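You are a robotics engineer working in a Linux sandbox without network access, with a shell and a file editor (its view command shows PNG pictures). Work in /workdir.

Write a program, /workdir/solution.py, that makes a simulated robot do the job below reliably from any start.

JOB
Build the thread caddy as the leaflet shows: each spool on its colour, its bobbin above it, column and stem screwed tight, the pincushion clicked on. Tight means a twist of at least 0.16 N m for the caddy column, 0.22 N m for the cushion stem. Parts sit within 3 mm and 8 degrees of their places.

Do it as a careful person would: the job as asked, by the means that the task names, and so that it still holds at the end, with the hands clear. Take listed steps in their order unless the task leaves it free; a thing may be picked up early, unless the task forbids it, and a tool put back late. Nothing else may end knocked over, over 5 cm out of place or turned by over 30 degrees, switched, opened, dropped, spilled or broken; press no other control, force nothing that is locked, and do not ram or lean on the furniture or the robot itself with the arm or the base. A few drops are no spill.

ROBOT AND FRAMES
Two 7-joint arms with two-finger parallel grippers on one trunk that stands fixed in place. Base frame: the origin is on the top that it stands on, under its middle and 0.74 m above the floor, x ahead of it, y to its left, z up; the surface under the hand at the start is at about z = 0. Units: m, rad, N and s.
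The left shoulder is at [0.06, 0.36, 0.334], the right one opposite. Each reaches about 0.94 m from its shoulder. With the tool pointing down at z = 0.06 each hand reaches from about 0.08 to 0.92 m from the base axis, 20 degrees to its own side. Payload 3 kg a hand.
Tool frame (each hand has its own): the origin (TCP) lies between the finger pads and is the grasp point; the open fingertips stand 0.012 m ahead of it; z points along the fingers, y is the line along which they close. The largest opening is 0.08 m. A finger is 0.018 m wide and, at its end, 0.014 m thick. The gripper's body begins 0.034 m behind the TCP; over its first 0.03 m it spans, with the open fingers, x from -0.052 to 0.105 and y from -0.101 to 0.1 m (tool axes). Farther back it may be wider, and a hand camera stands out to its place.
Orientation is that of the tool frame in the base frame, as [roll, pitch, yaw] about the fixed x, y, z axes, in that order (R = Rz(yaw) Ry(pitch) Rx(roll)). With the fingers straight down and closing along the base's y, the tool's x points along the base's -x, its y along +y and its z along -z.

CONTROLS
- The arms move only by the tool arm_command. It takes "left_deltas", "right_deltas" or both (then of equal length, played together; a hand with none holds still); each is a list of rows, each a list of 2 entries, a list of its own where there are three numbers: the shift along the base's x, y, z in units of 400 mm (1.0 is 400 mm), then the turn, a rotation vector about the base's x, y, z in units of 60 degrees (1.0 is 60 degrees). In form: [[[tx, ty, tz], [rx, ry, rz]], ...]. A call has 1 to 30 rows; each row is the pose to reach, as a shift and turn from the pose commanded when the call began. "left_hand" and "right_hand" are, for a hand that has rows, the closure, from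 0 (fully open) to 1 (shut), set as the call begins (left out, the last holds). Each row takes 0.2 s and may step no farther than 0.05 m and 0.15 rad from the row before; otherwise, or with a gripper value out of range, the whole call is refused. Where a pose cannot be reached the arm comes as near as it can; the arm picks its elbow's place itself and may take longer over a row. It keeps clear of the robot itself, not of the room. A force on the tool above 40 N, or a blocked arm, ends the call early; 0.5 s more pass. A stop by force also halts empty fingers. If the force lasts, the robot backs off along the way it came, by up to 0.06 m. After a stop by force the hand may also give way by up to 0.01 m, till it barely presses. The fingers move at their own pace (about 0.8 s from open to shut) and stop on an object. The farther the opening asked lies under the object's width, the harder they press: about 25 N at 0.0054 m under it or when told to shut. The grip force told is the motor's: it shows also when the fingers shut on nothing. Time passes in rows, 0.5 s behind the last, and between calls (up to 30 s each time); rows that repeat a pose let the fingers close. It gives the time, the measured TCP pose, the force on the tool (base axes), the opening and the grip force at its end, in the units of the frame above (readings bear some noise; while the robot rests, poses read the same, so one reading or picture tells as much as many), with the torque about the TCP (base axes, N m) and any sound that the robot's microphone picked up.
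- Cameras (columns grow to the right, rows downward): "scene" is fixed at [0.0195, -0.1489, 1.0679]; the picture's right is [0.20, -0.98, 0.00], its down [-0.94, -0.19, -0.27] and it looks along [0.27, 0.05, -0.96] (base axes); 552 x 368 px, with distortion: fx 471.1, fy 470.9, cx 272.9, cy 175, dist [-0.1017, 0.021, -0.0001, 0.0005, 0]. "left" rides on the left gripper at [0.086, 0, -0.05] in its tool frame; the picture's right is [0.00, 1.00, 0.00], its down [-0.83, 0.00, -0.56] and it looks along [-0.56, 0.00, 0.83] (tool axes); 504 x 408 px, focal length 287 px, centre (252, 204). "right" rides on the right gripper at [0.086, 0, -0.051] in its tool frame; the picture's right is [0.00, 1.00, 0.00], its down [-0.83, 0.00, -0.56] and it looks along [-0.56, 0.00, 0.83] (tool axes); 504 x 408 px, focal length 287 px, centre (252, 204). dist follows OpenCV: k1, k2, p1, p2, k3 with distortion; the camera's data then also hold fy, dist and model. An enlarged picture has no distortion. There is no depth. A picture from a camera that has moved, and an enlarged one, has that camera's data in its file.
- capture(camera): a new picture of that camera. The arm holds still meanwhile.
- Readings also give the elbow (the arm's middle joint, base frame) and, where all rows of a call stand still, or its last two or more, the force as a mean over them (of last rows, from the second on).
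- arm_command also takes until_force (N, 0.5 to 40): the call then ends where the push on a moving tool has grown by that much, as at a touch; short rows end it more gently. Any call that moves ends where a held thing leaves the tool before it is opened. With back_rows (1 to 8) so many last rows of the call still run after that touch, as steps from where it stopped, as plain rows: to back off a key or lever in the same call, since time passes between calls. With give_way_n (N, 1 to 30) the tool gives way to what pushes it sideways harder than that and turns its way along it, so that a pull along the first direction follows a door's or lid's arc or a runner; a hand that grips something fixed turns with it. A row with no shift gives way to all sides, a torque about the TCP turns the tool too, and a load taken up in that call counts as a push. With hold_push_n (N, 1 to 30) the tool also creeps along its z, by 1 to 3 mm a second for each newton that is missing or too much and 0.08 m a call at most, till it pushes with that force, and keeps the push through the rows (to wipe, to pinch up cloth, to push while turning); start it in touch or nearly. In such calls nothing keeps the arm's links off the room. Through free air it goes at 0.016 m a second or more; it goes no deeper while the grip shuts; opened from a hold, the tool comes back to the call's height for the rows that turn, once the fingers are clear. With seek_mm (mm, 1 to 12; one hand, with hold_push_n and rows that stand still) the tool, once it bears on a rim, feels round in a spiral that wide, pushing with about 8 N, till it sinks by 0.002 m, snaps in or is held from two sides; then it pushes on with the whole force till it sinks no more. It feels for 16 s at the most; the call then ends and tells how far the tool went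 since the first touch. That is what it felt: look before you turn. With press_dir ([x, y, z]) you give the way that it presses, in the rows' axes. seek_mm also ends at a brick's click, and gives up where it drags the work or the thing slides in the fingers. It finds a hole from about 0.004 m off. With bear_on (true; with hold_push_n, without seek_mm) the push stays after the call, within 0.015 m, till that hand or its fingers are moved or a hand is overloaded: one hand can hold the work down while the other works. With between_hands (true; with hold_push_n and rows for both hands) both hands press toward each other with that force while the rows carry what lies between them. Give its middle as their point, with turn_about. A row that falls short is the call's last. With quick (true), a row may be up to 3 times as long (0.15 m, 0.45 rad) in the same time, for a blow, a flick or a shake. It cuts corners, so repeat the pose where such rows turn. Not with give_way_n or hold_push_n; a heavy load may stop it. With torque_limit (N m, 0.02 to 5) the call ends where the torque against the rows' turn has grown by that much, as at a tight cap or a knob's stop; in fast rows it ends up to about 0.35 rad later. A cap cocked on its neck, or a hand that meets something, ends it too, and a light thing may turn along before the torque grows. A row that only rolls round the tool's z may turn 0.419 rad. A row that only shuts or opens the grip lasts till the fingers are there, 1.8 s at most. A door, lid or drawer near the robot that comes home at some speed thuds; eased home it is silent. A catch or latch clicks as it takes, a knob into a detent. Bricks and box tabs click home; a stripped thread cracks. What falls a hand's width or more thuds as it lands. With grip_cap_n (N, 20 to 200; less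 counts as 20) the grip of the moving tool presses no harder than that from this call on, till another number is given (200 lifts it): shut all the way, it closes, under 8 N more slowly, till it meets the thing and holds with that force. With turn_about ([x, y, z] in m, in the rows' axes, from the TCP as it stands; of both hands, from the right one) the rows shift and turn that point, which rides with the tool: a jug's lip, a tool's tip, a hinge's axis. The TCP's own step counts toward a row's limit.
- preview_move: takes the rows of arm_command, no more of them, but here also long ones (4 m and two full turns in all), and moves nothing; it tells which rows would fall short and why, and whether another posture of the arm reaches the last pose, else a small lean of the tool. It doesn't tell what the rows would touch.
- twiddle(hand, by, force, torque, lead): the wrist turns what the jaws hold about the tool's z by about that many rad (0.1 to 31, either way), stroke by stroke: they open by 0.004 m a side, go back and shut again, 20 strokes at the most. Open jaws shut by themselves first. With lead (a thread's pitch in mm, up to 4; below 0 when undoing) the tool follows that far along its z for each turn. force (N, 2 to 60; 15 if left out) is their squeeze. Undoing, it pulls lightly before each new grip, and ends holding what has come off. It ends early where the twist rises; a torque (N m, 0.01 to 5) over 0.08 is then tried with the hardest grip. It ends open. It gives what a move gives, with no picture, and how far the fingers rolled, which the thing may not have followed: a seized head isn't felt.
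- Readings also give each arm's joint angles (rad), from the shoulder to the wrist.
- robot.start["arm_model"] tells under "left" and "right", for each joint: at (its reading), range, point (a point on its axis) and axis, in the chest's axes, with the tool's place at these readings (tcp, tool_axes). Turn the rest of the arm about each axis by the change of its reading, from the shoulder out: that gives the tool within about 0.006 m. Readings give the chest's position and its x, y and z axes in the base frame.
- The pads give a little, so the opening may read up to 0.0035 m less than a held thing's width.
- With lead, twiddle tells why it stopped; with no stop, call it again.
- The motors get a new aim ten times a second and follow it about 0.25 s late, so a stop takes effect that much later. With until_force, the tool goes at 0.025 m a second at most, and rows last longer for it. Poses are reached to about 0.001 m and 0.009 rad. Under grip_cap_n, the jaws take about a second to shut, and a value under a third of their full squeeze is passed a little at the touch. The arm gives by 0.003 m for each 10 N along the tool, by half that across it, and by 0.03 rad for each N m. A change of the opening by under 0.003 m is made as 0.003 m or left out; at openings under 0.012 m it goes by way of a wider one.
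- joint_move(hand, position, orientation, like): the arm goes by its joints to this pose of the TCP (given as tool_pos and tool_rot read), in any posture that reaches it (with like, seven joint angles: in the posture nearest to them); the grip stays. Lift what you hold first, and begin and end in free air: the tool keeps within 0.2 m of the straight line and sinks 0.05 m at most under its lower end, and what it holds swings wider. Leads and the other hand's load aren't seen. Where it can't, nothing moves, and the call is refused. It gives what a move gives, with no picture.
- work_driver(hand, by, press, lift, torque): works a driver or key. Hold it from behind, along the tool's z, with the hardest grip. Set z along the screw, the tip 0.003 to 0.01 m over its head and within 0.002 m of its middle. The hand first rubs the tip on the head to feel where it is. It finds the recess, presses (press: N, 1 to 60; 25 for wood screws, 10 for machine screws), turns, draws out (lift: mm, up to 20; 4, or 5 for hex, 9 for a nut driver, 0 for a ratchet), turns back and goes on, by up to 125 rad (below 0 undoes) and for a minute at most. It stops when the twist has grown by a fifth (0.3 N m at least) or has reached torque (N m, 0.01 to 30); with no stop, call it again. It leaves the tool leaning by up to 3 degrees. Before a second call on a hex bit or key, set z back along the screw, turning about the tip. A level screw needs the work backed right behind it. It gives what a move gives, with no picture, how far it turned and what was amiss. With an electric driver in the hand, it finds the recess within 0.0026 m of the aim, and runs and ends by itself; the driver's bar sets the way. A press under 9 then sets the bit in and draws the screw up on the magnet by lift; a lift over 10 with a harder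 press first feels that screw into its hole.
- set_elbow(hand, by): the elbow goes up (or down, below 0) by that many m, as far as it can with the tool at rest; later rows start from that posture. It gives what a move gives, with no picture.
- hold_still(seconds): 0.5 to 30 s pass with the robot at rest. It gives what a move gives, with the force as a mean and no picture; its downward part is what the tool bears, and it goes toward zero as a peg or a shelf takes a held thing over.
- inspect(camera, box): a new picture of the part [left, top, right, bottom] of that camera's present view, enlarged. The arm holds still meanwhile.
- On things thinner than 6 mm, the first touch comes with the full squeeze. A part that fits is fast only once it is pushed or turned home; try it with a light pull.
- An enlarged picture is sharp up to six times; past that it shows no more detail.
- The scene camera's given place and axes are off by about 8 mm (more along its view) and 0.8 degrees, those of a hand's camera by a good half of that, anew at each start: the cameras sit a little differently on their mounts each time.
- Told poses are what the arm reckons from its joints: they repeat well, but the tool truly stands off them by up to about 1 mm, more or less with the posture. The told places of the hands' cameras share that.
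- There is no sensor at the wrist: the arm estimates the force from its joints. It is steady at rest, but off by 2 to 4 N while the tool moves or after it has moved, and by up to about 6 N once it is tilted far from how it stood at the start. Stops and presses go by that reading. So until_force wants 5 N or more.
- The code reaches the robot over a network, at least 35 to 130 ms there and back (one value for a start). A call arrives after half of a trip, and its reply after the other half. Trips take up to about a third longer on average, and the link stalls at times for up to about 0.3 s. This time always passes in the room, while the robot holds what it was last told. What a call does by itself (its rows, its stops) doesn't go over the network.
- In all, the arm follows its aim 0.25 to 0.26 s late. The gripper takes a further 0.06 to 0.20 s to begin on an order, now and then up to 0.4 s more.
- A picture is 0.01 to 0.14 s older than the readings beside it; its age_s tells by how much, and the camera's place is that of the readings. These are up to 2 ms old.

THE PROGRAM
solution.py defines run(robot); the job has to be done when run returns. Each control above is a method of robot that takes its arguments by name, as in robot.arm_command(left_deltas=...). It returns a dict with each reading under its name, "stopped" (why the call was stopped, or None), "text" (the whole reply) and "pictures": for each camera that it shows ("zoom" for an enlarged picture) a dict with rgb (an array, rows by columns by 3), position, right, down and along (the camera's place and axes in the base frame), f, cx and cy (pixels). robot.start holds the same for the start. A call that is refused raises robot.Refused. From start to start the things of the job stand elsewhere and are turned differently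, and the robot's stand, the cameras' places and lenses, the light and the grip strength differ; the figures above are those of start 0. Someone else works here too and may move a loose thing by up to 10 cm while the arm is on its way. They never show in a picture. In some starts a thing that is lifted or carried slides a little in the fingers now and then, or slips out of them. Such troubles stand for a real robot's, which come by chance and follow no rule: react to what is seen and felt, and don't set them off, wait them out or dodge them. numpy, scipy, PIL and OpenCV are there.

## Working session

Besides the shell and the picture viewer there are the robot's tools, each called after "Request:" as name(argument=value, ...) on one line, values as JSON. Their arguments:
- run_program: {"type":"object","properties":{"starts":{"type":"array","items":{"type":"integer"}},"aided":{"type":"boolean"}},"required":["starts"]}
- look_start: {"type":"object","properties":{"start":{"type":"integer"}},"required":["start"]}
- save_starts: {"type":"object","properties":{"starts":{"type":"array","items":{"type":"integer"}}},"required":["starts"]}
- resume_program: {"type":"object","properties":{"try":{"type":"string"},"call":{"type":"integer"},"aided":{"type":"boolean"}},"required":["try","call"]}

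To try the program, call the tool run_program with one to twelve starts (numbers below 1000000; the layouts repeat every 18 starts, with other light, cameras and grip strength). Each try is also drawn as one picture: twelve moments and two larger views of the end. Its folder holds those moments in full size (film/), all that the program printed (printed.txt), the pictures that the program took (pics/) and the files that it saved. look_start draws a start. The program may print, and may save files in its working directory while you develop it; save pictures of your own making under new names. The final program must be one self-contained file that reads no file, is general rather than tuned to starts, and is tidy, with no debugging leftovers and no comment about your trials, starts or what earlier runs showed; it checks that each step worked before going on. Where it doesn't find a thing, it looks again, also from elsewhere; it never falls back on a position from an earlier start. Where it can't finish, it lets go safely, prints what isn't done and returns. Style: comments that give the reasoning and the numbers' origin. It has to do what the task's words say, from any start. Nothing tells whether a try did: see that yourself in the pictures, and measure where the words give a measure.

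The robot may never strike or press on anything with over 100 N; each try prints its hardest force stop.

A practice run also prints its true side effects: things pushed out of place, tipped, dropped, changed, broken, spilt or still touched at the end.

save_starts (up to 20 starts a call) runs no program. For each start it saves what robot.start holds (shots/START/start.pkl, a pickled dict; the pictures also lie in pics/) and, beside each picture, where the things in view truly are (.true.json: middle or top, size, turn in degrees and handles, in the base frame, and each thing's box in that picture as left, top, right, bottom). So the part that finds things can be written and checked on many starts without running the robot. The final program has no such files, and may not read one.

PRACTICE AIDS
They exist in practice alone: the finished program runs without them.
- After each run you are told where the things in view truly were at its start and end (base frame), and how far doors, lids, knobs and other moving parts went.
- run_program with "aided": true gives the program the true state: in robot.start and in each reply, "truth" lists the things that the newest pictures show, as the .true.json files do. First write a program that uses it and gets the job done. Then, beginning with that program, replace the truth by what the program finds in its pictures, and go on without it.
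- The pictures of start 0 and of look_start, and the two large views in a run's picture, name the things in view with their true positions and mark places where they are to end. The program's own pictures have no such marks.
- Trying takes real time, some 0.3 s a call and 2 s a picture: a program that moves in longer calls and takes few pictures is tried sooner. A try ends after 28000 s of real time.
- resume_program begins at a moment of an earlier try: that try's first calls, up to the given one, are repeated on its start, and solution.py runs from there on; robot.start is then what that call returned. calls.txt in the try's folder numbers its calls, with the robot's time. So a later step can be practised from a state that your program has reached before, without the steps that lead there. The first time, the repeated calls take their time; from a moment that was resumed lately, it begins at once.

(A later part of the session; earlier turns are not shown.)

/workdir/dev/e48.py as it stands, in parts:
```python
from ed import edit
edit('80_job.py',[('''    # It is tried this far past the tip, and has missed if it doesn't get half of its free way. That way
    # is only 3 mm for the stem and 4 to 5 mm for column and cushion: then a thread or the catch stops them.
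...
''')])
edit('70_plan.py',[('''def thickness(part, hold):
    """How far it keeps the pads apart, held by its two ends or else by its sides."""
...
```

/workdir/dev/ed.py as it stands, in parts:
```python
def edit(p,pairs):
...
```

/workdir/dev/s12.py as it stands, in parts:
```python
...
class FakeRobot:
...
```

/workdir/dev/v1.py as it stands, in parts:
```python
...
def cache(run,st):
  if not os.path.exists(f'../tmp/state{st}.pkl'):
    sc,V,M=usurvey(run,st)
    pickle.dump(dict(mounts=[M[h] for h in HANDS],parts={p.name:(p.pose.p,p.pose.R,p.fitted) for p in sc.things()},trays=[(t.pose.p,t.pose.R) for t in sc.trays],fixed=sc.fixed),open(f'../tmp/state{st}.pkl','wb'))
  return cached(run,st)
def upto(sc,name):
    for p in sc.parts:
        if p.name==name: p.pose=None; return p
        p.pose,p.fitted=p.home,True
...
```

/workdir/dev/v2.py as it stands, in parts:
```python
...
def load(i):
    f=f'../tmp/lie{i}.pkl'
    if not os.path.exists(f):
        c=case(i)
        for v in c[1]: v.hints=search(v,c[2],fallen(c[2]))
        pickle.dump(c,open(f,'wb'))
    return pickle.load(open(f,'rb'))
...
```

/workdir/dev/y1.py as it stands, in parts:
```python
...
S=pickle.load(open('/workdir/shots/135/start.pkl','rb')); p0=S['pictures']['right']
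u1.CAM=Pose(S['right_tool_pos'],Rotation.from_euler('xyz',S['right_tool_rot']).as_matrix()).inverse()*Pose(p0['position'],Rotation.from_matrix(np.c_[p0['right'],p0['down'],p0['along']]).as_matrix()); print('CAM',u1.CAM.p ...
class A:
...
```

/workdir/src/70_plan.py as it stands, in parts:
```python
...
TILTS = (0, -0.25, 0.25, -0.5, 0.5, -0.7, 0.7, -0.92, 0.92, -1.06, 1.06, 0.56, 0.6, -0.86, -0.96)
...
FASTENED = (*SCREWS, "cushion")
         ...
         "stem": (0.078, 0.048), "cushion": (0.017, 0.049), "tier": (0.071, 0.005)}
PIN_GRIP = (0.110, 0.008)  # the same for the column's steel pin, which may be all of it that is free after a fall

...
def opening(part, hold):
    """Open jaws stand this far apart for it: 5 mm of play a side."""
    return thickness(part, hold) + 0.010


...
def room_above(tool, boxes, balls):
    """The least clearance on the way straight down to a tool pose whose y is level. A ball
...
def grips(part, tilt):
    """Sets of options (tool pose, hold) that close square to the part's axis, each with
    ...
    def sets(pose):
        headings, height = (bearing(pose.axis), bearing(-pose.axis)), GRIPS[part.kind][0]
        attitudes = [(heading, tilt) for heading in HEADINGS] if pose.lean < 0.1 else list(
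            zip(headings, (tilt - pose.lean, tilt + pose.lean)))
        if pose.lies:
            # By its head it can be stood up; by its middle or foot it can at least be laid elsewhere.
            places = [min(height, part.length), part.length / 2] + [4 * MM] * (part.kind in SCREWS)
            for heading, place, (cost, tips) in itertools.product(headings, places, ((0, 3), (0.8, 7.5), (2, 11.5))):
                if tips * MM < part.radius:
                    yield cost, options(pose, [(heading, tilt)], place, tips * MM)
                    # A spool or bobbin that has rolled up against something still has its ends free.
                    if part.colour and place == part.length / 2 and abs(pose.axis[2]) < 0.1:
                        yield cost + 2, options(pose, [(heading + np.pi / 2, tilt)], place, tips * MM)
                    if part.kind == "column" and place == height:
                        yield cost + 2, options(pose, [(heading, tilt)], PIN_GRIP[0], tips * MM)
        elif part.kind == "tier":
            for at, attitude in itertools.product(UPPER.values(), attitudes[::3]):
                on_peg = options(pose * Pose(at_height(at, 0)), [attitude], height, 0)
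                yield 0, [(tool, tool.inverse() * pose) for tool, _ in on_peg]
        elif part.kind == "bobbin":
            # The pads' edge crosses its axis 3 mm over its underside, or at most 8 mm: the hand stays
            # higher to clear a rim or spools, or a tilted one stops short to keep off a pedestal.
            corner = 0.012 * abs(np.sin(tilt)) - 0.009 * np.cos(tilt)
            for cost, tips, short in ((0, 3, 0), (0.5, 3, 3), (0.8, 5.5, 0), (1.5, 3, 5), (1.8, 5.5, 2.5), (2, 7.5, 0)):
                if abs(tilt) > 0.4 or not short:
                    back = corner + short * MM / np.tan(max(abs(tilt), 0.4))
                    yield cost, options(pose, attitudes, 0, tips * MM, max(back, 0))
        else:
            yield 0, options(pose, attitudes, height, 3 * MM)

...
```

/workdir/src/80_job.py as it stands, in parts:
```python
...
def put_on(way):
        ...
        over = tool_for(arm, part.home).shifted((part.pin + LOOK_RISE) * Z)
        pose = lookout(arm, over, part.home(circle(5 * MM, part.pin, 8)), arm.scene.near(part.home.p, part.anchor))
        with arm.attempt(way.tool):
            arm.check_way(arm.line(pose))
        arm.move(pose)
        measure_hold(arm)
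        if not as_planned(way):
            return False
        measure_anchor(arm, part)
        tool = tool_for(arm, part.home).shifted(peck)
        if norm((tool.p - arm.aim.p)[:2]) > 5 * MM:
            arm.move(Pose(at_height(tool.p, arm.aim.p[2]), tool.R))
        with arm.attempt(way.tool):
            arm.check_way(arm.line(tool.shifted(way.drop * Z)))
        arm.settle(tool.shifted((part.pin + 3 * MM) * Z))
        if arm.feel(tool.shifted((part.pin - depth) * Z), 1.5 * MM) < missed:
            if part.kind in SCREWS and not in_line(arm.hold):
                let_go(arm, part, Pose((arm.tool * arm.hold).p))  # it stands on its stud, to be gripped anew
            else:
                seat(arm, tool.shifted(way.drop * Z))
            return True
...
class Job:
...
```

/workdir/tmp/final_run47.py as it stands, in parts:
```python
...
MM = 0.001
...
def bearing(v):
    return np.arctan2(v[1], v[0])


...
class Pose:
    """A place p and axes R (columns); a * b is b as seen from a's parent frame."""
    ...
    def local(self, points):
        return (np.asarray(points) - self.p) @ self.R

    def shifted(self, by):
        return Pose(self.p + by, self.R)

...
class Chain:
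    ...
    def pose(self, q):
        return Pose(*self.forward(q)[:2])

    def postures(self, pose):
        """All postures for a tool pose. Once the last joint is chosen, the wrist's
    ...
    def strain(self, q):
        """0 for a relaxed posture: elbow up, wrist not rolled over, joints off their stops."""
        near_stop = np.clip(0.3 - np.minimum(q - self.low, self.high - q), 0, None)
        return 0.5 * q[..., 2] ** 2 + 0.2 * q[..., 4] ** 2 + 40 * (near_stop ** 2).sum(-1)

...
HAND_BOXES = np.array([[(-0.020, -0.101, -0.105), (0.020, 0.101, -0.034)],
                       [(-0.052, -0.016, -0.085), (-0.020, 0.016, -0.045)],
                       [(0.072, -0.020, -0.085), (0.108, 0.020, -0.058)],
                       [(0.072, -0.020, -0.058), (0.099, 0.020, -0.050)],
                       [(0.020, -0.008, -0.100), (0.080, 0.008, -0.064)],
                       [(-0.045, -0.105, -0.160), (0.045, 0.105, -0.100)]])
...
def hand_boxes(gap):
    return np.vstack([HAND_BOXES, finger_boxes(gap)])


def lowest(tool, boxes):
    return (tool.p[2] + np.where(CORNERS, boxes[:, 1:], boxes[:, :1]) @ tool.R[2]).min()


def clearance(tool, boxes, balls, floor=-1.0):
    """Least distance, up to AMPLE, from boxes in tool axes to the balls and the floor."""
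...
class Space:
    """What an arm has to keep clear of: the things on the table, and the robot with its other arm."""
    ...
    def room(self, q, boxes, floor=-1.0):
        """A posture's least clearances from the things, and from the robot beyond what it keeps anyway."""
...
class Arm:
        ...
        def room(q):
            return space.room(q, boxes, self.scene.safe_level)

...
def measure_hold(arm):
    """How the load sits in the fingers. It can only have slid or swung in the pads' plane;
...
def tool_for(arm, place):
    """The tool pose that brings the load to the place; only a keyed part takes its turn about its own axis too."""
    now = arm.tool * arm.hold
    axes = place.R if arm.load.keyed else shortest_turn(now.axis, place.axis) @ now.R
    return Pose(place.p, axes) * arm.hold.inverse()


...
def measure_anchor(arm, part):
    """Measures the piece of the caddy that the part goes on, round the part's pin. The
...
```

```bash
cd /workdir/dev; cat ../tmp/y1l.txt; cat > y4.py <<'EOF'
from v1 import *
import time
sc,V,M=cache(47,139); part=upto(sc,'column'); part.pose=Pose(*pickle.load(open('../tmp/col139r.pkl','rb')))
job=Job(FakeRobot(139)); job.scene=sc
for a in job.arms: a.scene=sc
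print(part.pose.p,part.pose.axis,'PIN_GRIP' in globals())
for tilt in TILTS:
  for cost,options in grips(part,tilt):
    tool,hold=options[0]; z=hold.local(0*Z)[2]
    if z<.1 or cost>2: continue
    boxes=hand_boxes(opening(part,hold)); line=f'{tilt} c{cost} z{z*1e3:.0f} hd {np.degrees(bearing(-tool.R[:,0])):.0f} low {lowest(tool,HAND_BOXES)*1e3:.0f}'
    for a in job.arms:
        sp=Space(a,but=part); P=a.chain.postures(tool); P=P[np.argsort(a.chain.strain(P))]
        line+=f' | {a.hand} above {room_above(tool,boxes,sp.things)*1e3:.0f} n{len(P)} hand {clearance(tool,HAND_BOXES,sp.robot)*1e3:.0f}'
        R=np.array([sp.room(q,HAND_BOXES) for q in P[::3]])
        if len(P): k=R.min(1).argmax(); line+=f' first {a.chain.strain(P[0]):.1f} {R[0]*1e3} best #{3*k} {a.chain.strain(P[3*k]):.1f} {R[k]*1e3}'
    print(line)
EOF
timeout 100 python y4.py
```

```text
CAM [ 86.4    0.18 -50.5 ] [-0.56 -0.    0.83]
811 [ 437.86 -274.8     3.51] 4.938663241923102
814 [ 438.24 -274.18    3.52] 5.324415958118616
start [-44.91   4.54  70.91] sw 0.1 side 0.1 yaw 174.0 peg [0. 0. 0.] tool lean 179.82216003842524
819 [-44.92   4.57  70.32] sw 0.3 side -0.1 yaw 174.2 peg [ 0.19 -0.06 -0.46] 0.78 0.8s
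826 [-44.81   4.84  70.37] sw 0.2 side -0.1 yaw 173.9 peg [ 0.19 -0.09 -0.46] 0.77 0.8s
827 ANCHOR [309.17  15.24  22.68] agree 0.68 cam [234.89  11.41 299.  ]
[0.04 0.03 0.02] [0.26 0.97 0.  ] True
0 c2 z110 hd 75 low 50 | left above -45 n119 hand 40 first 1.2 [-10.72  23.  ] best #96 3.6 [-10.67   6.85] | right above -45 n96 hand 40 first 0.0 [-61.84  23.  ] best #57 0.8 [-10.73  23.  ]
0 c2 z110 hd -105 low 50 | left above -9 n107 hand 40 first 1.2 [40. 23.] best #0 1.2 [40. 23.] | right above -9 n80 hand 40 first 0.0 [-61.42  23.  ] best #48 0.8 [-0.99 23.  ]
-0.25 c2 z110 hd 75 low 45 | left above -33 n81 hand 40 first 2.7 [ 6.89 23.  ] best #75 7.3 [ 6.97 23.  ] | right above -33 n94 hand 40 first 0.0 [-22.98  23.  ] best #42 0.6 [ 6.86 23.  ]
-0.25 c2 z110 hd -105 low 45 | left above -48 n102 hand 40 first 2.0 [-73.71  23.  ] best #12 2.2 [26.72 23.  ] | right above -48 n179 hand 40 first 0.0 [-103.42   23.  ] best #132 2.8 [ 1.49 23.  ]
0.25 c2 z110 hd 75 low 41 | left above -56 n122 hand 40 first 2.0 [-73.68  23.  ] best #42 2.6 [-9.88 23.  ] | right above -56 n164 hand 40 first 0.0 [-103.48   23.  ] best #99 1.4 [-9.95 23.  ]
0.25 c2 z110 hd -105 low 41 | left above 13 n81 hand 25 first 2.7 [25.23  8.25] best #60 5.7 [10.9   8.31] | right above 13 n83 hand 25 first 0.0 [-25.45   8.27] best #51 2.6 [9.48 8.31]
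-0.5 c2 z110 hd 75 low 32 | left above -14 n0 hand 24 | right above -14 n92 hand 24 first 0.0 [7.58 6.66] best #87 4.6 [29.92  6.7 ]
-0.5 c2 z110 hd -105 low 32 | left above -81 n94 hand 40 first 0.9 [-7.73 23.  ] best #81 4.0 [-7.64 23.  ] | right above -81 n204 hand 40 first 1.1 [-7.75 23.  ] best #15 1.2 [-7.75 23.  ]
0.5 c2 z110 hd -105 low 14 | left above 26 n0 hand 10 | right above 26 n83 hand 10 first 0.0 [ 3.78 -6.92] best #60 3.1 [38.98 -6.89]
-0.7 c2 z110 hd 75 low 19 | left above 5 n0 hand 2 | right above 5 n87 hand 2 first 0.0 [ 20.14 -14.77] best #81 4.1 [ 33.49 -14.75]
0.7 c2 z110 hd -105 low -8 | left above 32 n0 hand 2 | right above 32 n80 hand 2 first 0.0 [ 21.21 -14.77] best #57 2.9 [ 33.49 -14.75]
-0.92 c2 z110 hd 75 low 3 | left above 28 n71 hand -14 first 2.8 [ -3.49 -46.82] best #69 7.5 [-17.6  -46.79] | right above 28 n81 hand -14 first 0.0 [ 12.89 -46.84] best #75 3.9 [ 27.83 -46.79]
0.92 c2 z110 hd -105 low -33 | left above 28 n88 hand -14 first 2.6 [ 11.78 -65.91] best #81 6.8 [-17.37 -46.86] | right above 28 n76 hand -14 first 0.0 [ 14.99 -46.79] best #75 5.4 [ 27.83 -46.74]
-1.06 c2 z110 hd 75 low -7 | left above 17 n108 hand -30 first 1.7 [-47.11 -52.37] best #21 2.2 [-19.23 -52.36] | right above 17 n77 hand -30 first 0.0 [  1.93 -52.33] best #39 1.3 [ 17.57 -52.32]
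1.06 c2 z110 hd -105 low -49 | left above 17 n122 hand -30 first 1.6 [-20.09 -97.52] best #54 2.3 [-14.3 -52.3] | right above 17 n75 hand -30 first 0.0 [  3.98 -52.38] best #39 2.1 [ 17.58 -52.36]
0.56 c2 z110 hd -105 low 8 | left above 30 n0 hand 10 | right above 30 n82 hand 10 first 0.0 [ 8.41 -7.47] best #75 4.2 [37.32 -7.45]
0.6 c2 z110 hd -105 low 3 | left above 32 n0 hand 10 | right above 32 n82 hand 10 first 0.0 [11.78 -7.48] best #78 4.6 [36.22 -7.46]
-0.86 c2 z110 hd 75 low 8 | left above 22 n56 hand -5 first 3.6 [  7.99 -37.93] best #54 7.7 [ -1.33 -37.88] | right above 22 n83 hand -5 first 0.0 [ 16.66 -37.96] best #81 5.6 [ 29.21 -37.91]
-0.96 c2 z110 hd 75 low 0 | left above 27 n81 hand -19 first 2.4 [-19.78 -49.69] best #45 4.4 [-28.35 -49.68] | right above 27 n81 hand -19 first 0.0 [  9.56 -49.69] best #39 0.8 [ 26.57 -49.66]
```

```bash
cd /workdir/dev; sed -e "s/'right'/'left'/g; s/right_tool/left_tool/g; s/p0\['left'\]/p0['right']/" y1.py > y1l.py; timeout 100 python y1l.py
```

```text
CAM [ 86.4    0.18 -50.5 ] [-0.56 -0.    0.83]
811 [ 437.86 -274.8     3.51] 4.938663241923102
814 [ 438.24 -274.18    3.52] 5.324415958118616
start [-44.91   4.54  70.91] sw 0.1 side 0.1 yaw 174.0 peg [0. 0. 0.] tool lean 179.82216003842524
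819 [-44.92   4.57  70.32] sw 0.3 side -0.1 yaw 174.2 peg [ 0.19 -0.06 -0.46] 0.78 0.8s
826 [-44.81   4.84  70.37] sw 0.2 side -0.1 yaw 173.9 peg [ 0.19 -0.09 -0.46] 0.77 0.8s
827 ANCHOR [309.17  15.24  22.68] agree 0.68 cam [234.89  11.41 299.  ]
836 [-44.33   6.8   70.54] sw 0.0 side -0.2 yaw 171.6 peg [ 0.21 -0.07 -0.41] 0.77 0.8s
841 [-44.13   7.04  70.59] sw -0.1 side -0.1 yaw 171.1 peg [ 0.24 -0.07 -0.45] 0.76 0.8s
842 ANCHOR [309.38  15.08  21.69] agree 0.70 cam [232.01  14.74 301.71]
851 [-43.78   8.3   70.67] sw -0.2 side -0.1 yaw 169.6 peg [ 0.25 -0.04 -0.46] 0.77 0.8s
860 [-43.34   9.25  70.81] sw -0.3 side -0.1 yaw 168.2 peg [ 0.28 -0.08 -0.44] 0.77 0.8s
861 ANCHOR [309.24  15.23  22.29] agree 0.71 cam [232.72  17.6  305.66]
```

```bash
cd /workdir; sed -n 728,816p runs/047_start135/calls.txt | awk '{printf "%s %s %.1f %s | ", $1,$2,$2-p,$4; p=$2; if ($4=="inspect") print ""}'; echo; for n in 826 827 836 838 841 842 851 860 861; do cat runs/047_start135/pics/${n}_zoom.json | cut -c1-110; echo; done; ls runs/047_start135/pics | grep json | awk -F_ '$1>800 && $1<930' | tr '\n' ' '
```

```text
728 1535.2 1535.2 arm_command | 729 1535.9 0.7 arm_command | 730 1537.1 1.2 arm_command | 731 1538.3 1.2 arm_command | 732 1540.4 2.1 arm_command | 733 1540.5 0.1 inspect | 
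734 1543.4 2.9 joint_move | 735 1546.0 2.6 joint_move | 736 1546.1 0.1 inspect | 
737 1546.3 0.2 preview_move | 738 1547.0 0.7 arm_command | 739 1547.1 0.1 inspect | 
740 1547.3 0.2 inspect | 
741 1553.2 5.9 preview_move | 742 1554.0 0.8 arm_command | 743 1556.2 2.2 arm_command | 744 1557.3 1.1 arm_command | 745 1558.3 1.0 arm_command | 746 1559.3 1.0 arm_command | 747 1560.0 0.7 arm_command | 748 1560.1 0.1 inspect | 
749 1561.0 0.9 arm_command | 750 1563.9 2.9 joint_move | 751 1566.3 2.4 joint_move | 752 1568.7 2.4 joint_move | 753 1570.5 1.8 joint_move | 754 1572.3 1.8 arm_command | 755 1574.5 2.2 joint_move | 756 1576.6 2.1 joint_move | 757 1576.6 0.0 inspect | 
758 1579.1 2.5 preview_move | 759 1582.9 3.8 arm_command | 760 1582.9 0.0 inspect | 
761 1584.2 1.3 arm_command | 762 1585.8 1.6 arm_command | 763 1586.7 0.9 arm_command | 764 1588.3 1.6 arm_command | 765 1588.3 0.0 inspect | 
766 1590.6 2.3 joint_move | 767 1592.3 1.7 joint_move | 768 1592.4 0.1 inspect | 
769 1593.1 0.7 preview_move | 770 1594.3 1.2 arm_command | 771 1594.3 0.0 inspect | 
772 1594.8 0.5 inspect | 
773 1613.6 18.8 arm_command | 774 1613.7 0.1 preview_move | 775 1614.5 0.8 arm_command | 776 1616.2 1.7 arm_command | 777 1617.6 1.4 arm_command | 778 1618.3 0.7 arm_command | 779 1618.6 0.3 preview_move | 780 1619.8 1.2 arm_command | 781 1619.8 0.0 inspect | 
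782 1623.3 3.5 joint_move | 783 1623.4 0.1 inspect | 
784 1626.0 2.6 preview_move | 785 1627.1 1.1 arm_command | 786 1627.2 0.1 inspect | 
787 1629.5 2.3 inspect | 
788 1635.8 6.3 arm_command | 789 1635.8 0.0 preview_move | 790 1636.6 0.8 arm_command | 791 1638.7 2.1 arm_command | 792 1640.1 1.4 arm_command | 793 1641.1 1.0 arm_command | 794 1641.3 0.2 preview_move | 795 1642.5 1.2 arm_command | 796 1642.6 0.1 inspect | 
797 1646.2 3.6 joint_move | 798 1646.3 0.1 inspect | 
799 1649.7 3.4 joint_move | 800 1649.8 0.1 inspect | 
801 1653.2 3.4 joint_move | 802 1653.3 0.1 inspect | 
803 1656.0 2.7 preview_move | 804 1657.2 1.2 arm_command | 805 1657.3 0.1 inspect | 
806 1659.9 2.6 inspect | 
807 1666.9 7.0 arm_command | 808 1667.0 0.1 preview_move | 809 1667.8 0.8 arm_command | 810 1669.9 2.1 arm_command | 811 1671.0 1.1 arm_command | 812 1672.0 1.0 arm_command | 813 1673.0 1.0 arm_command | 814 1673.8 0.8 arm_command | 815 1673.8 0.0 inspect | 
816 1675.6 1.8 hold_still | 
{"position": [0.2397, 0.0109, 0.2908], "right": [0.0025, 1.0, 0.0001], "down": [0.83, -0.0021, 0.5579], "along

{"position": [0.2396, 0.0111, 0.2908], "right": [0.0026, 1.0, -0.0002], "down": [0.8299, -0.002, 0.558], "alon

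{"position": [0.2386, 0.0132, 0.29], "right": [0.0208, 0.9998, -0.0013], "down": [0.828, -0.0165, 0.5605], "al

{"position": [0.1756, 0.0138, 0.2939], "right": [0.0271, 0.9996, -0.0015], "down": [0.8307, -0.0217, 0.5563], 

{"position": [0.2367, 0.0143, 0.2939], "right": [0.0275, 0.9996, -0.002], "down": [0.8302, -0.0217, 0.557], "a

{"position": [0.2367, 0.0143, 0.2935], "right": [0.0275, 0.9996, -0.002], "down": [0.8303, -0.0218, 0.5569], "

{"position": [0.2369, 0.0149, 0.2934], "right": [0.0342, 0.9994, -0.0062], "down": [0.8307, -0.0249, 0.5561], 

{"position": [0.2376, 0.0171, 0.2974], "right": [0.0608, 0.9982, -0.0027], "down": [0.8354, -0.0494, 0.5474], 

{"position": [0.2373, 0.017, 0.2974], "right": [0.0613, 0.9981, -0.0028], "down": [0.8354, -0.0497, 0.5474], "

802_zoom.json 811_zoom.json 814_zoom.json 819_zoom.json 822_zoom.json 826_zoom.json 827_zoom.json 836_zoom.json 838_zoom.json 841_zoom.json 842_zoom.json 851_zoom.json 853_zoom.json 855_zoom.json 857_zoom.json 860_zoom.json 861_zoom.json 870_zoom.json 875_left.json 877_left.json 880_left.json 883_left.json 889_right.json 891_right.json 894_right.json 897_right.json 899_zoom.json 900_zoom.json 906_left.json 909_left.json 912_left.json 919_right.json 921_right.json 925_right.json 927_right.json 
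```

View /workdir/tmp/a.png

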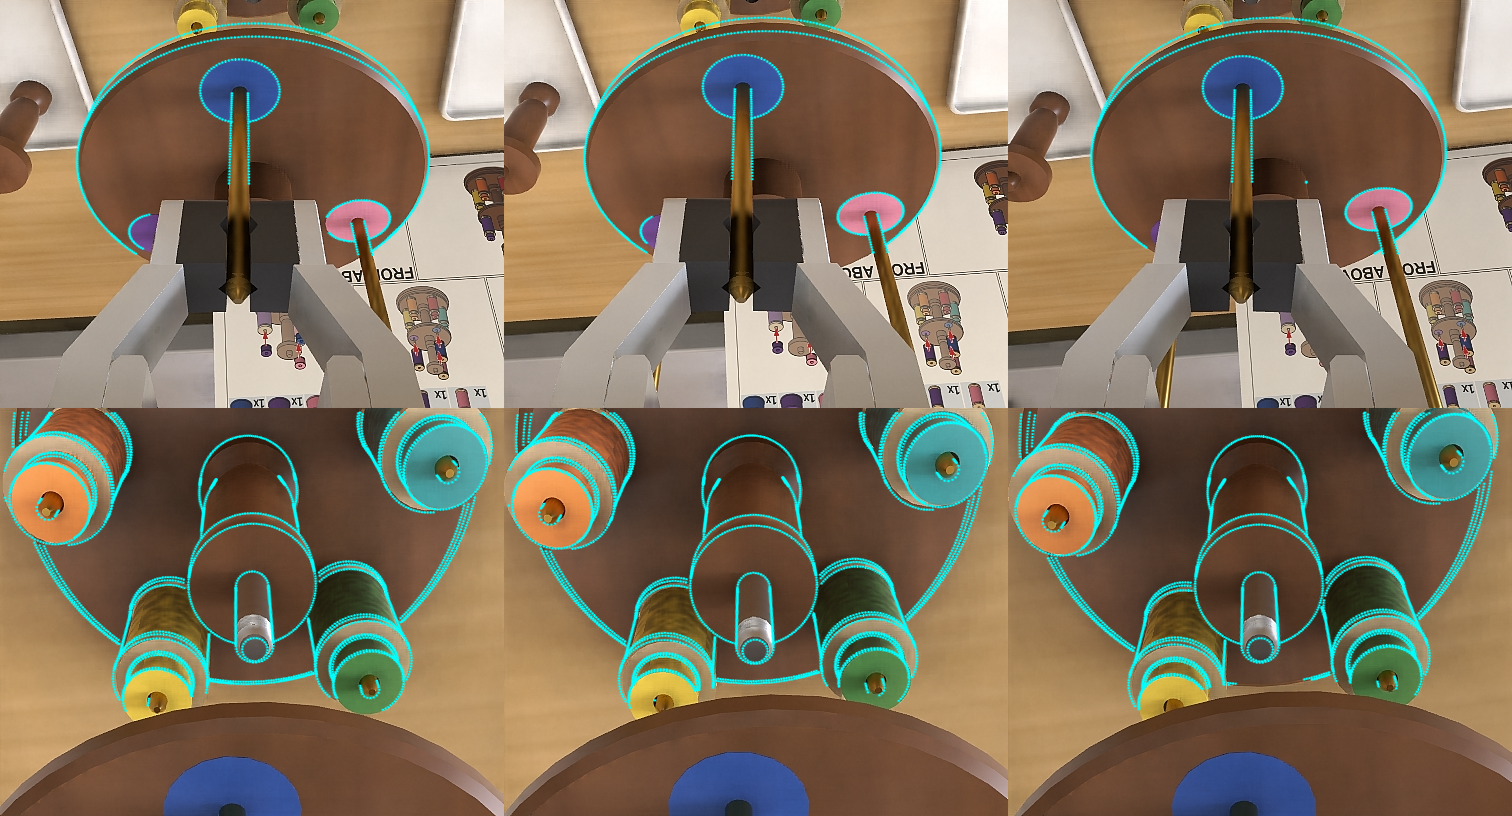

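```bash
cd /workdir; cat > solution.py <<'EOF'
import numpy as np
def run(robot):
    r=robot.start
    P=lambda r:np.array(r["left_tool_pos"])
    def show(t,r): print(t,np.round(P(r)*1e3,1),r["left_tool_rot"],r["left_ft_force"],r["left_moment"],r["left_joint angles"],(r["stopped"] or "")[:200])
    show("start",r); p0=P(r)
    def go(d,n,**k): return robot.arm_command(left_deltas=[[(np.array(d)*(i+1)/n/.4).tolist(),[0,0,0]] for i in range(n)],**k)
    robot.capture(camera="left")
    for dx,dy in ((0,0),(-1.5,0),(1.5,0),(0,-1.5),(0,1.5)):
        t=p0+np.array([dx,dy,0])*1e-3
        if dx or dy: r=go(t-P(r),2); show(f"at {dx} {dy}",r)
        for k in range(2):
            d=t[2]-.011-P(r)[2]; r=go([0,0,d],max(1,int(np.ceil(-d/.0015))),until_force=7); show("  feel",r)
            if not r["stopped"]: break
        r=go([0,0,p0[2]-P(r)[2]],3); show("  up",r)
        robot.capture(camera="left")
EOF
```

```text
(no output)
```

Request:
resume_program(try="047_start135", call=775)

```text
start 135: the program ran to its end; ended at 1640 s after 25 calls; force stops 0; side effects: caddy tier is still touched; picture: runs/049_start135/film.png
truly, at the start (base frame, m): caddy tier middle [0.438, -0.274, 0.043], turned -84.0 degrees; silk spool middle [0.317, -0.168, 0.029], turned 33.0 degrees; silk bobbin middle [0.246, 0.245, 0.01], turned -84.0 degrees; silk spool middle [0.425, 0.212, 0.029], turned -84.0 degrees; silk bobbin middle [0.264, -0.222, 0.01], turned -30.0 degrees; silk spool middle [0.336, 0.357, 0.029], turned -84.0 degrees; silk spool middle [0.351, 0.202, 0.029], turned -84.0 degrees; silk bobbin middle [0.264, -0.162, 0.01], turned -100.0 degrees; silk spool middle [0.396, -0.155, 0.029], turned -84.0 degrees; silk bobbin middle [0.236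, 0.352, 0.01], turned -84.0 degrees; silk spool middle [0.343, 0.28, 0.029], turned -84.0 degrees; silk bobbin middle [0.279, -0.275, 0.01], turned -68.0 degrees; silk spool middle [0.287, 0.324, 0.029], turned -84.0 degrees; silk bobbin middle [0.252, 0.19, 0.01], turned -84.0 degrees; silk spool middle [0.294, 0.257, 0.029], turned -46.0 degrees; silk bobbin middle [0.236, 0.297, 0.01], turned -84.0 degrees
truly, at the end (base frame, m): caddy tier middle [0.309, 0.022, 0.186], turned -79.0 degrees; silk spool middle [0.257, 0.009, 0.047], turned -50.0 degrees; silk bobbin middle [0.257, 0.01, 0.078], turned 63.0 degrees; silk spool middle [0.297, -0.037, 0.047], turned 163.0 degrees; silk bobbin middle [0.297, -0.036, 0.078], turned 74.0 degrees; silk spool middle [0.355, -0.011, 0.047], turned -8.0 degrees; silk spool middle [0.349, 0.05, 0.047], turned 152.0 degrees; silk bobbin middle [0.349, 0.05, 0.078], turned -144.0 degrees; silk spool middle [0.288, 0.064, 0.047], turned 174.0 degrees; silk bobbin middle [0.288, 0.064, 0.078], turned -108.0 degrees; silk spool middle [0.343, 0.28, 0.029], turned -84.0 degrees; silk bobbin middle [0.28, -0.275, 0.01], turned -68.0 degrees; silk spool middle [0.287, 0.324, 0.029], turned -84.0 degrees; silk bobbin middle [0.252, 0.19, 0.01], turned -84.0 degrees; silk spool middle [0.294, 0.257, 0.029], turned -46.0 degrees; silk bobbin middle [0.236, 0.297, 0.01], turned -84.0 degrees
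4, 0.709, 1.004] 
  feel [266.8  11.8 214.5] [-3.135, -0.002, 3.122] [-0.5, -1.6, 0.5] [0.19, -0.09, -0.06] [1.021, -0.241, 0.014, 2.679, 0.014, 0.698, 1.005] stopped in row 4 (left hand): the force on the tool changed by as much as was asked; the commanded pose now lies on the row's line, as far along as the tool got
  feel [267.   11.4 214.2] [-3.135, 0.003, 3.124] [-0.4, -1.9, 0.5] [0.27, -0.06, -0.06] [1.019, -0.239, 0.017, 2.679, 0.007, 0.695, 1.012] stopped in row 4 (left hand): the force on the tool changed by as much as was asked; the commanded pose now lies on the row's line, as far along as the tool got
  up [266.9  12.2 217.6] [3.141, -0.003, 3.124] [0.5, -1.9, -2.6] [0.3, 0.06, -0.03] [1.018, -0.246, 0.017, 2.672, 0.01, 0.717, 1.009] 
at 0 -1.5 [264.9  10.  218. ] [3.141, -0.003, 3.124] [1.0, -1.3, -2.0] [0.22, 0.03, -0.06] [1.019, -0.244, 0.021, 2.67, 0.01, 0.719, 1.014] 
  feel [264.7   9.7 214.3] [3.14, -0.002, 3.124] [0.2, -0.6, 1.5] [0.15, -0.13, 0.03] [1.018, -0.236, 0.024, 2.672, 0.01, 0.707, 1.018] stopped in row 6 (left hand): the force on the tool changed by as much as was asked; the commanded pose now lies on the row's line, as far along as the tool got
  feel [265.1   9.7 214. ] [3.14, 0.002, 3.124] [0.8, -2.0, 0.5] [0.28, -0.07, 0.0] [1.016, -0.236, 0.028, 2.672, 0.005, 0.703, 1.019] stopped in row 4 (left hand): the force on the tool changed by as much as was asked; the commanded pose now lies on the row's line, as far along as the tool got
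  up [264.9   9.9 217.5] [-3.138, -0.007, 3.124] [2.0, -2.6, -1.6] [0.33, 0.12, 0.03] [1.018, -0.243, 0.023, 2.67, 0.019, 0.716, 1.007] 
at 0 1.5 [265.1  13.5 217.8] [-3.138, -0.007, 3.124] [2.5, -3.0, -1.4] [0.33, 0.25, 0.0] [1.016, -0.253, 0.021, 2.679, 0.019, 0.716, 1.004] 
  feel [265.1  13.2 214.2] [-3.14, 0.0, 3.126] [1.4, -1.0, -0.4] [0.13, 0.1, 0.11] [1.012, -0.246, 0.026, 2.684, 0.012, 0.702, 1.011] stopped in row 7 (left hand): the force on the tool changed by as much as was asked; the commanded pose now lies on the row's line, as far along as the tool got
  feel [265.3  12.9 214. ] [-3.14, 0.004, 3.126] [1.1, -1.2, -0.5] [0.14, 0.03, 0.11] [1.009, -0.244, 0.03, 2.684, 0.007, 0.698, 1.016] stopped in row 4 (left hand): the force on the tool changed by as much as was asked; the commanded pose now lies on the row's line, as far along as the tool got
  up [265.5  13.4 217.6] [-3.137, -0.003, 3.119] [1.9, -1.7, -2.2] [0.16, 0.18, -0.04] [1.011, -0.253, 0.024, 2.681, 0.017, 0.712, 0.998]
```

```bash
cd /workdir; cut -c1-150 runs/049_start135/printed.txt; ls -la runs/049_start135 runs/049_start135/pics | head -40; ls -d runs/048*; ls -la --time-style=full-iso runs/047_start1*/printed.txt | awk '{print $7,$9}'
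```

```text
start [265.2  11.9 217.7] [-3.138, -0.004, 3.123] [1.0, -1.4, 1.0] [0.29, 0.17, -0.03] [1.03, -0.25, 0.007, 2.676, 0.01, 0.714, 1.009] 
  feel [264.8  11.4 214.4] [-3.138, 0.002, 3.122] [0.8, -0.8, 1.8] [0.2, 0.07, -0.01] [1.028, -0.243, 0.012, 2.681, 0.005, 0.7, 1.016] stopped in row 
  feel [264.7  10.9 214.3] [-3.14, 0.002, 3.122] [0.9, -1.1, 1.9] [0.2, 0.05, 0.0] [1.026, -0.241, 0.014, 2.679, 0.005, 0.7, 1.018] stopped in row 4 (
  up [264.4  11.5 217.8] [-3.138, 0.0, 3.122] [2.5, -1.2, -0.2] [0.24, 0.26, -0.12] [1.026, -0.25, 0.014, 2.677, 0.007, 0.71, 1.016] 
at -1.5 0 [264.   12.2 217.3] [-3.138, 0.0, 3.122] [2.1, -1.7, 0.3] [0.29, 0.16, -0.12] [1.026, -0.251, 0.014, 2.681, 0.007, 0.71, 1.016] 
  feel [263.8  11.8 214.5] [-3.138, 0.002, 3.122] [1.5, -0.7, 2.4] [0.2, 0.02, -0.04] [1.025, -0.244, 0.017, 2.683, 0.007, 0.7, 1.018] stopped in row 
  feel [263.9  11.6 214.2] [-3.14, 0.007, 3.123] [1.3, -0.4, 1.7] [0.19, 0.04, -0.03] [1.023, -0.244, 0.021, 2.683, 0.002, 0.696, 1.023] stopped in ro
  up [264.   12.  217.8] [-3.135, -0.002, 3.122] [0.2, -2.0, -1.6] [0.27, -0.11, -0.11] [1.025, -0.253, 0.016, 2.681, 0.016, 0.709, 1.009] 
at 1.5 0 [266.7  11.8 217.8] [-3.135, -0.002, 3.122] [0.1, -1.9, -0.7] [0.23, -0.1, -0.04] [1.021, -0.248, 0.012, 2.676, 0.014, 0.709, 1.004] 
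  feel [266.8  11.8 214.5] [-3.135, -0.002, 3.122] [-0.5, -1.6, 0.5] [0.19, -0.09, -0.06] [1.021, -0.241, 0.014, 2.679, 0.014, 0.698, 1.005] stopped i
  feel [267.   11.4 214.2] [-3.135, 0.003, 3.124] [-0.4, -1.9, 0.5] [0.27, -0.06, -0.06] [1.019, -0.239, 0.017, 2.679, 0.007, 0.695, 1.012] stopped in
  up [266.9  12.2 217.6] [3.141, -0.003, 3.124] [0.5, -1.9, -2.6] [0.3, 0.06, -0.03] [1.018, -0.246, 0.017, 2.672, 0.01, 0.717, 1.009] 
at 0 -1.5 [264.9  10.  218. ] [3.141, -0.003, 3.124] [1.0, -1.3, -2.0] [0.22, 0.03, -0.06] [1.019, -0.244, 0.021, 2.67, 0.01, 0.719, 1.014] 
  feel [264.7   9.7 214.3] [3.14, -0.002, 3.124] [0.2, -0.6, 1.5] [0.15, -0.13, 0.03] [1.018, -0.236, 0.024, 2.672, 0.01, 0.707, 1.018] stopped in row
  feel [265.1   9.7 214. ] [3.14, 0.002, 3.124] [0.8, -2.0, 0.5] [0.28, -0.07, 0.0] [1.016, -0.236, 0.028, 2.672, 0.005, 0.703, 1.019] stopped in row 
  up [264.9   9.9 217.5] [-3.138, -0.007, 3.124] [2.0, -2.6, -1.6] [0.33, 0.12, 0.03] [1.018, -0.243, 0.023, 2.67, 0.019, 0.716, 1.007] 
at 0 1.5 [265.1  13.5 217.8] [-3.138, -0.007, 3.124] [2.5, -3.0, -1.4] [0.33, 0.25, 0.0] [1.016, -0.253, 0.021, 2.679, 0.019, 0.716, 1.004] 
  feel [265.1  13.2 214.2] [-3.14, 0.0, 3.126] [1.4, -1.0, -0.4] [0.13, 0.1, 0.11] [1.012, -0.246, 0.026, 2.684, 0.012, 0.702, 1.011] stopped in row 7
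  feel [265.3  12.9 214. ] [-3.14, 0.004, 3.126] [1.1, -1.2, -0.5] [0.14, 0.03, 0.11] [1.009, -0.244, 0.03, 2.684, 0.007, 0.698, 1.016] stopped in row
  up [265.5  13.4 217.6] [-3.137, -0.003, 3.119] [1.9, -1.7, -2.2] [0.16, 0.18, -0.04] [1.011, -0.253, 0.024, 2.681, 0.017, 0.712, 0.998] 
runs/049_start135:
total 1644
drwxr-xr-x   4 agent agent    4096 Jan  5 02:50 .
drwxr-xr-x 160 agent agent    4096 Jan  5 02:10 ..
-rw-r--r--   1 agent agent   18302 Jan  1  1970 calls.txt
drwxr-xr-x   2 agent agent    4096 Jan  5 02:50 film
-rw-r--r--   1 agent agent 1632991 Jan  1  1970 film.png
drwxr-xr-x   2 agent agent    4096 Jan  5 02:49 pics
-rw-r--r--   1 agent agent    4357 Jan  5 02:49 printed.txt
-rw-r--r--   1 agent agent     863 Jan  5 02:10 solution.py

runs/049_start135/pics:
total 1656
drwxr-xr-x 2 agent agent   4096 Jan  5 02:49 .
drwxr-xr-x 4 agent agent   4096 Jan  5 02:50 ..
-rw-r--r-- 1 agent agent    199 Jan  1  1970 832_left.json
-rw-r--r-- 1 agent agent 273045 Jan  1  1970 832_left.png
-rw-r--r-- 1 agent agent    198 Jan  1  1970 836_left.json
-rw-r--r-- 1 agent agent 274327 Jan  1  1970 836_left.png
-rw-r--r-- 1 agent agent    198 Jan  1  1970 841_left.json
-rw-r--r-- 1 agent agent 276584 Jan  1  1970 841_left.png
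-rw-r--r-- 1 agent agent    198 Jan  1  1970 846_left.json
-rw-r--r-- 1 agent agent 277871 Jan  1  1970 846_left.png
-rw-r--r-- 1 agent agent    200 Jan  1  1970 851_left.json
-rw-r--r-- 1 agent agent 277682 Jan  1  1970 851_left.png
-rw-r--r-- 1 agent agent    198 Jan  1  1970 856_left.json
-rw-r--r-- 1 agent agent 274447 Jan  1  1970 856_left.png
01:33:53.960990322 runs/047_start125/printed.txt
01:33:04.644988520 runs/047_start134/printed.txt
01:56:40.211836445 runs/047_start135/printed.txt
01:35:55.306622697 runs/047_start136/printed.txt
01:37:39.726485763 runs/047_start137/printed.txt
01:37:24.220998007 runs/047_start138/printed.txt
00:55:22.179395983 runs/047_start139/printed.txt
01:29:48.004981332 runs/047_start140/printed.txt
01:34:57.094207447 runs/047_start141/printed.txt
01:42:53.462245953 runs/047_start142/printed.txt
01:33:31.112989487 runs/047_start143/printed.txt
01:34:34.958982436 runs/047_start144/printed.txtls: cannot access 'runs/048*': No such file or directory
```

```bash
cd /workdir/dev; cat > e49.py <<'EOF'
from ed import edit
edit('80_job.py',[('''        measure_anchor(arm, part)
        tool = tool_for(arm, part.home).shifted(peck)
''','''        measure_anchor(arm, part)
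        if part.keyed:  # the tier may creep round the peg that it hangs by, so the freshest look is of that
            measure_hold(arm)
        tool = tool_for(arm, part.home).shifted(peck)
''')])
edit('70_plan.py',[('PIN_GRIP = (0.110, 0.008)','PIN_GRIP = (0.117, 0.008)'),
('''                    if part.kind == "column" and place == height:
                        yield cost + 2, options''','''                    if part.kind == "column" and place == height:  # a last resort, so far from its weight
                        yield cost + 5, options''')])
EOF
python e49.py; ./mk.sh; timeout 20 python y3.py; cd ..; awk 'length>120' solution.py | wc -l; for d in runs/047_start1*; do echo $d $(tail -1 $d/calls.txt) $(date -r $d/solution.py +%T) $(date -r $d/printed.txt +%T); done; diff tmp/final_run47.py solution.py
```

```text
[] 0.7807390689849854
None 3.924337863922119
0
runs/047_start125 763 1308.0 s joint_move 00:33:02 01:33:53
runs/047_start134 755 1312.2 s joint_move 00:32:01 01:33:04
runs/047_start135 1346 2635.9 s joint_move 00:32:03 01:56:40
runs/047_start136 819 1421.5 s joint_move 00:33:00 01:35:55
runs/047_start137 811 1417.8 s joint_move 00:33:01 01:37:39
runs/047_start138 775 1350.6 s joint_move 00:32:01 01:37:24
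runs/047_start139 316 744.4 s joint_move 00:32:31 00:55:22
runs/047_start140 717 1228.7 s joint_move 00:32:31 01:29:48
runs/047_start141 771 1375.7 s joint_move 00:32:28 01:34:57
runs/047_start142 892 1577.5 s joint_move 00:33:02 01:42:53
runs/047_start143 734 1318.2 s joint_move 00:32:03 01:33:31
runs/047_start144 795 1394.1 s joint_move 00:32:31 01:34:34
1444a1445
> PIN_GRIP = (0.117, 0.008)  # the same for the column's steel pin, which may be all of it that is free after a fall
1448c1449,1451
<     """How far it keeps the pads apart, held by its two ends or else by its sides."""
---
>     """How far it keeps the pads apart, held by the column's pin, by its two ends or else by its sides."""
>     if part.kind == "column" and hold.local(0 * Z)[2] > PIN_GRIP[0] - 0.008:
>         return PIN_GRIP[1]
1575a1579,1580
>                     if part.kind == "column" and place == height:  # a last resort, so far from its weight
>                         yield cost + 5, options(pose, [(heading, tilt)], PIN_GRIP[0], tips * MM)
1798,1799c1803,1804
<     """How the load sits in the fingers. It can only have slid or swung in the pads' plane;
<     a wide search follows if a narrow one leaves doubt."""
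---
>     """How the load sits in the fingers. It can only have slid or swung in the pads' plane, and the tier
>     can also have turned about the peg that it is held by. A wide search follows if a narrow one leaves doubt."""
1807c1812,1816
<         guesses = [tool * Pose(0 * Z, spin(Y, angle)) * arm.hold for angle in np.arange(-swing, swing, 0.02)]
---
>         turns = [spin(Y, angle) for angle in np.arange(-swing, swing, 0.02)]
>         if part.keyed:
>             turns += [spin(Y, angle) @ spin(arm.hold.axis, twist)
>                       for angle in (-0.03, 0, 0.03) for twist in np.arange(-swing / 2, swing / 2, 0.015)]
>         guesses = [tool * Pose(0 * Z, R) * arm.hold for R in turns]
1970,1972c1979,1982
<     # It is tried this far past the tip, and has missed if it doesn't get half of its free way. That way
<     # is only 3 mm for the stem and 4 to 5 mm for column and cushion: then a thread or the catch stops them.
<     depth = 6 * MM if part.kind in FASTENED else 8 * MM
---
>     # It is tried this far past the tip, and has missed if it stops some 4 mm short of that. The stem is free for
>     # only 3 mm, column and cushion for 4 to 5 mm: then a thread or the catch stops them. The tier
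>     # has to go deep, for it is held off its middle and so can tip a little way on the pin's end.
>     depth = 6 * MM if part.kind in FASTENED else 18 * MM if part.keyed else 8 * MM
1983a1994,1995
>         if part.keyed:  # the tier may creep round the peg that it hangs by, so the freshest look is of that
>             measure_hold(arm)
```

```bash
cd /workdir/dev; cp ../tmp/src_run47/70_plan.py ../src/70_plan.py; cat > e50.py <<'EOF'
from ed import edit
edit('80_job.py',[('''    # It is tried this far past the tip, and has missed if it stops some 4 mm short of that. The stem is free for
    # only 3 mm, column and cushion for 4 to 5 mm: then a thread or the catch stops them. The tier
    # has to go deep, for it is held off its middle and so can tip a little way on the pin's end.
    depth = 6 * MM if part.kind in FASTENED else 18 * MM if part.keyed else 8 * MM
    missed = 4.5 * MM if part.kind == "stem" else 3.9 * MM
''','''    # It is tried this far past the tip, and has missed if it doesn't get half of its free way. That way
    # is only 3 mm for the stem and 4 to 5 mm for column and cushion: then a thread or the catch stops them.
    # The tier has to go deeper, for it is held off its middle and so can tip a little on the pin's end.
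    depth = 6 * MM if part.kind in FASTENED else 16 * MM if part.keyed else 8 * MM
    missed = 4.5 * MM if part.kind == "stem" else 8 * MM if part.keyed else 3.9 * MM
''')])
EOF
python e50.py; ./mk.sh; cd ..; python -c "import solution"; diff tmp/final_run47.py solution.py; awk 'length>120' solution.py | wc -l; cp solution.py tmp/final_run50.py; cp -r src tmp/src_run50; md5sum solution.py
```

```text
1798,1799c1798,1799
<     """How the load sits in the fingers. It can only have slid or swung in the pads' plane;
<     a wide search follows if a narrow one leaves doubt."""
---
>     """How the load sits in the fingers. It can only have slid or swung in the pads' plane, and the tier
>     can also have turned about the peg that it is held by. A wide search follows if a narrow one leaves doubt."""
1807c1807,1811
<         guesses = [tool * Pose(0 * Z, spin(Y, angle)) * arm.hold for angle in np.arange(-swing, swing, 0.02)]
---
>         turns = [spin(Y, angle) for angle in np.arange(-swing, swing, 0.02)]
>         if part.keyed:
>             turns += [spin(Y, angle) @ spin(arm.hold.axis, twist)
>                       for angle in (-0.03, 0, 0.03) for twist in np.arange(-swing / 2, swing / 2, 0.015)]
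>         guesses = [tool * Pose(0 * Z, R) * arm.hold for R in turns]
1972,1973c1976,1978
<     depth = 6 * MM if part.kind in FASTENED else 8 * MM
<     missed = 4.5 * MM if part.kind == "stem" else 3.9 * MM
---
>     # The tier has to go deeper, for it is held off its middle and so can tip a little on the pin's end.
>     depth = 6 * MM if part.kind in FASTENED else 16 * MM if part.keyed else 8 * MM
>     missed = 4.5 * MM if part.kind == "stem" else 8 * MM if part.keyed else 3.9 * MM
1983a1989,1990
>         if part.keyed:  # the tier may creep round the peg that it hangs by, so the freshest look is of that
>             measure_hold(arm)
0
42b2d96ddfcb145b761d10a7094b0e37  solution.py
```

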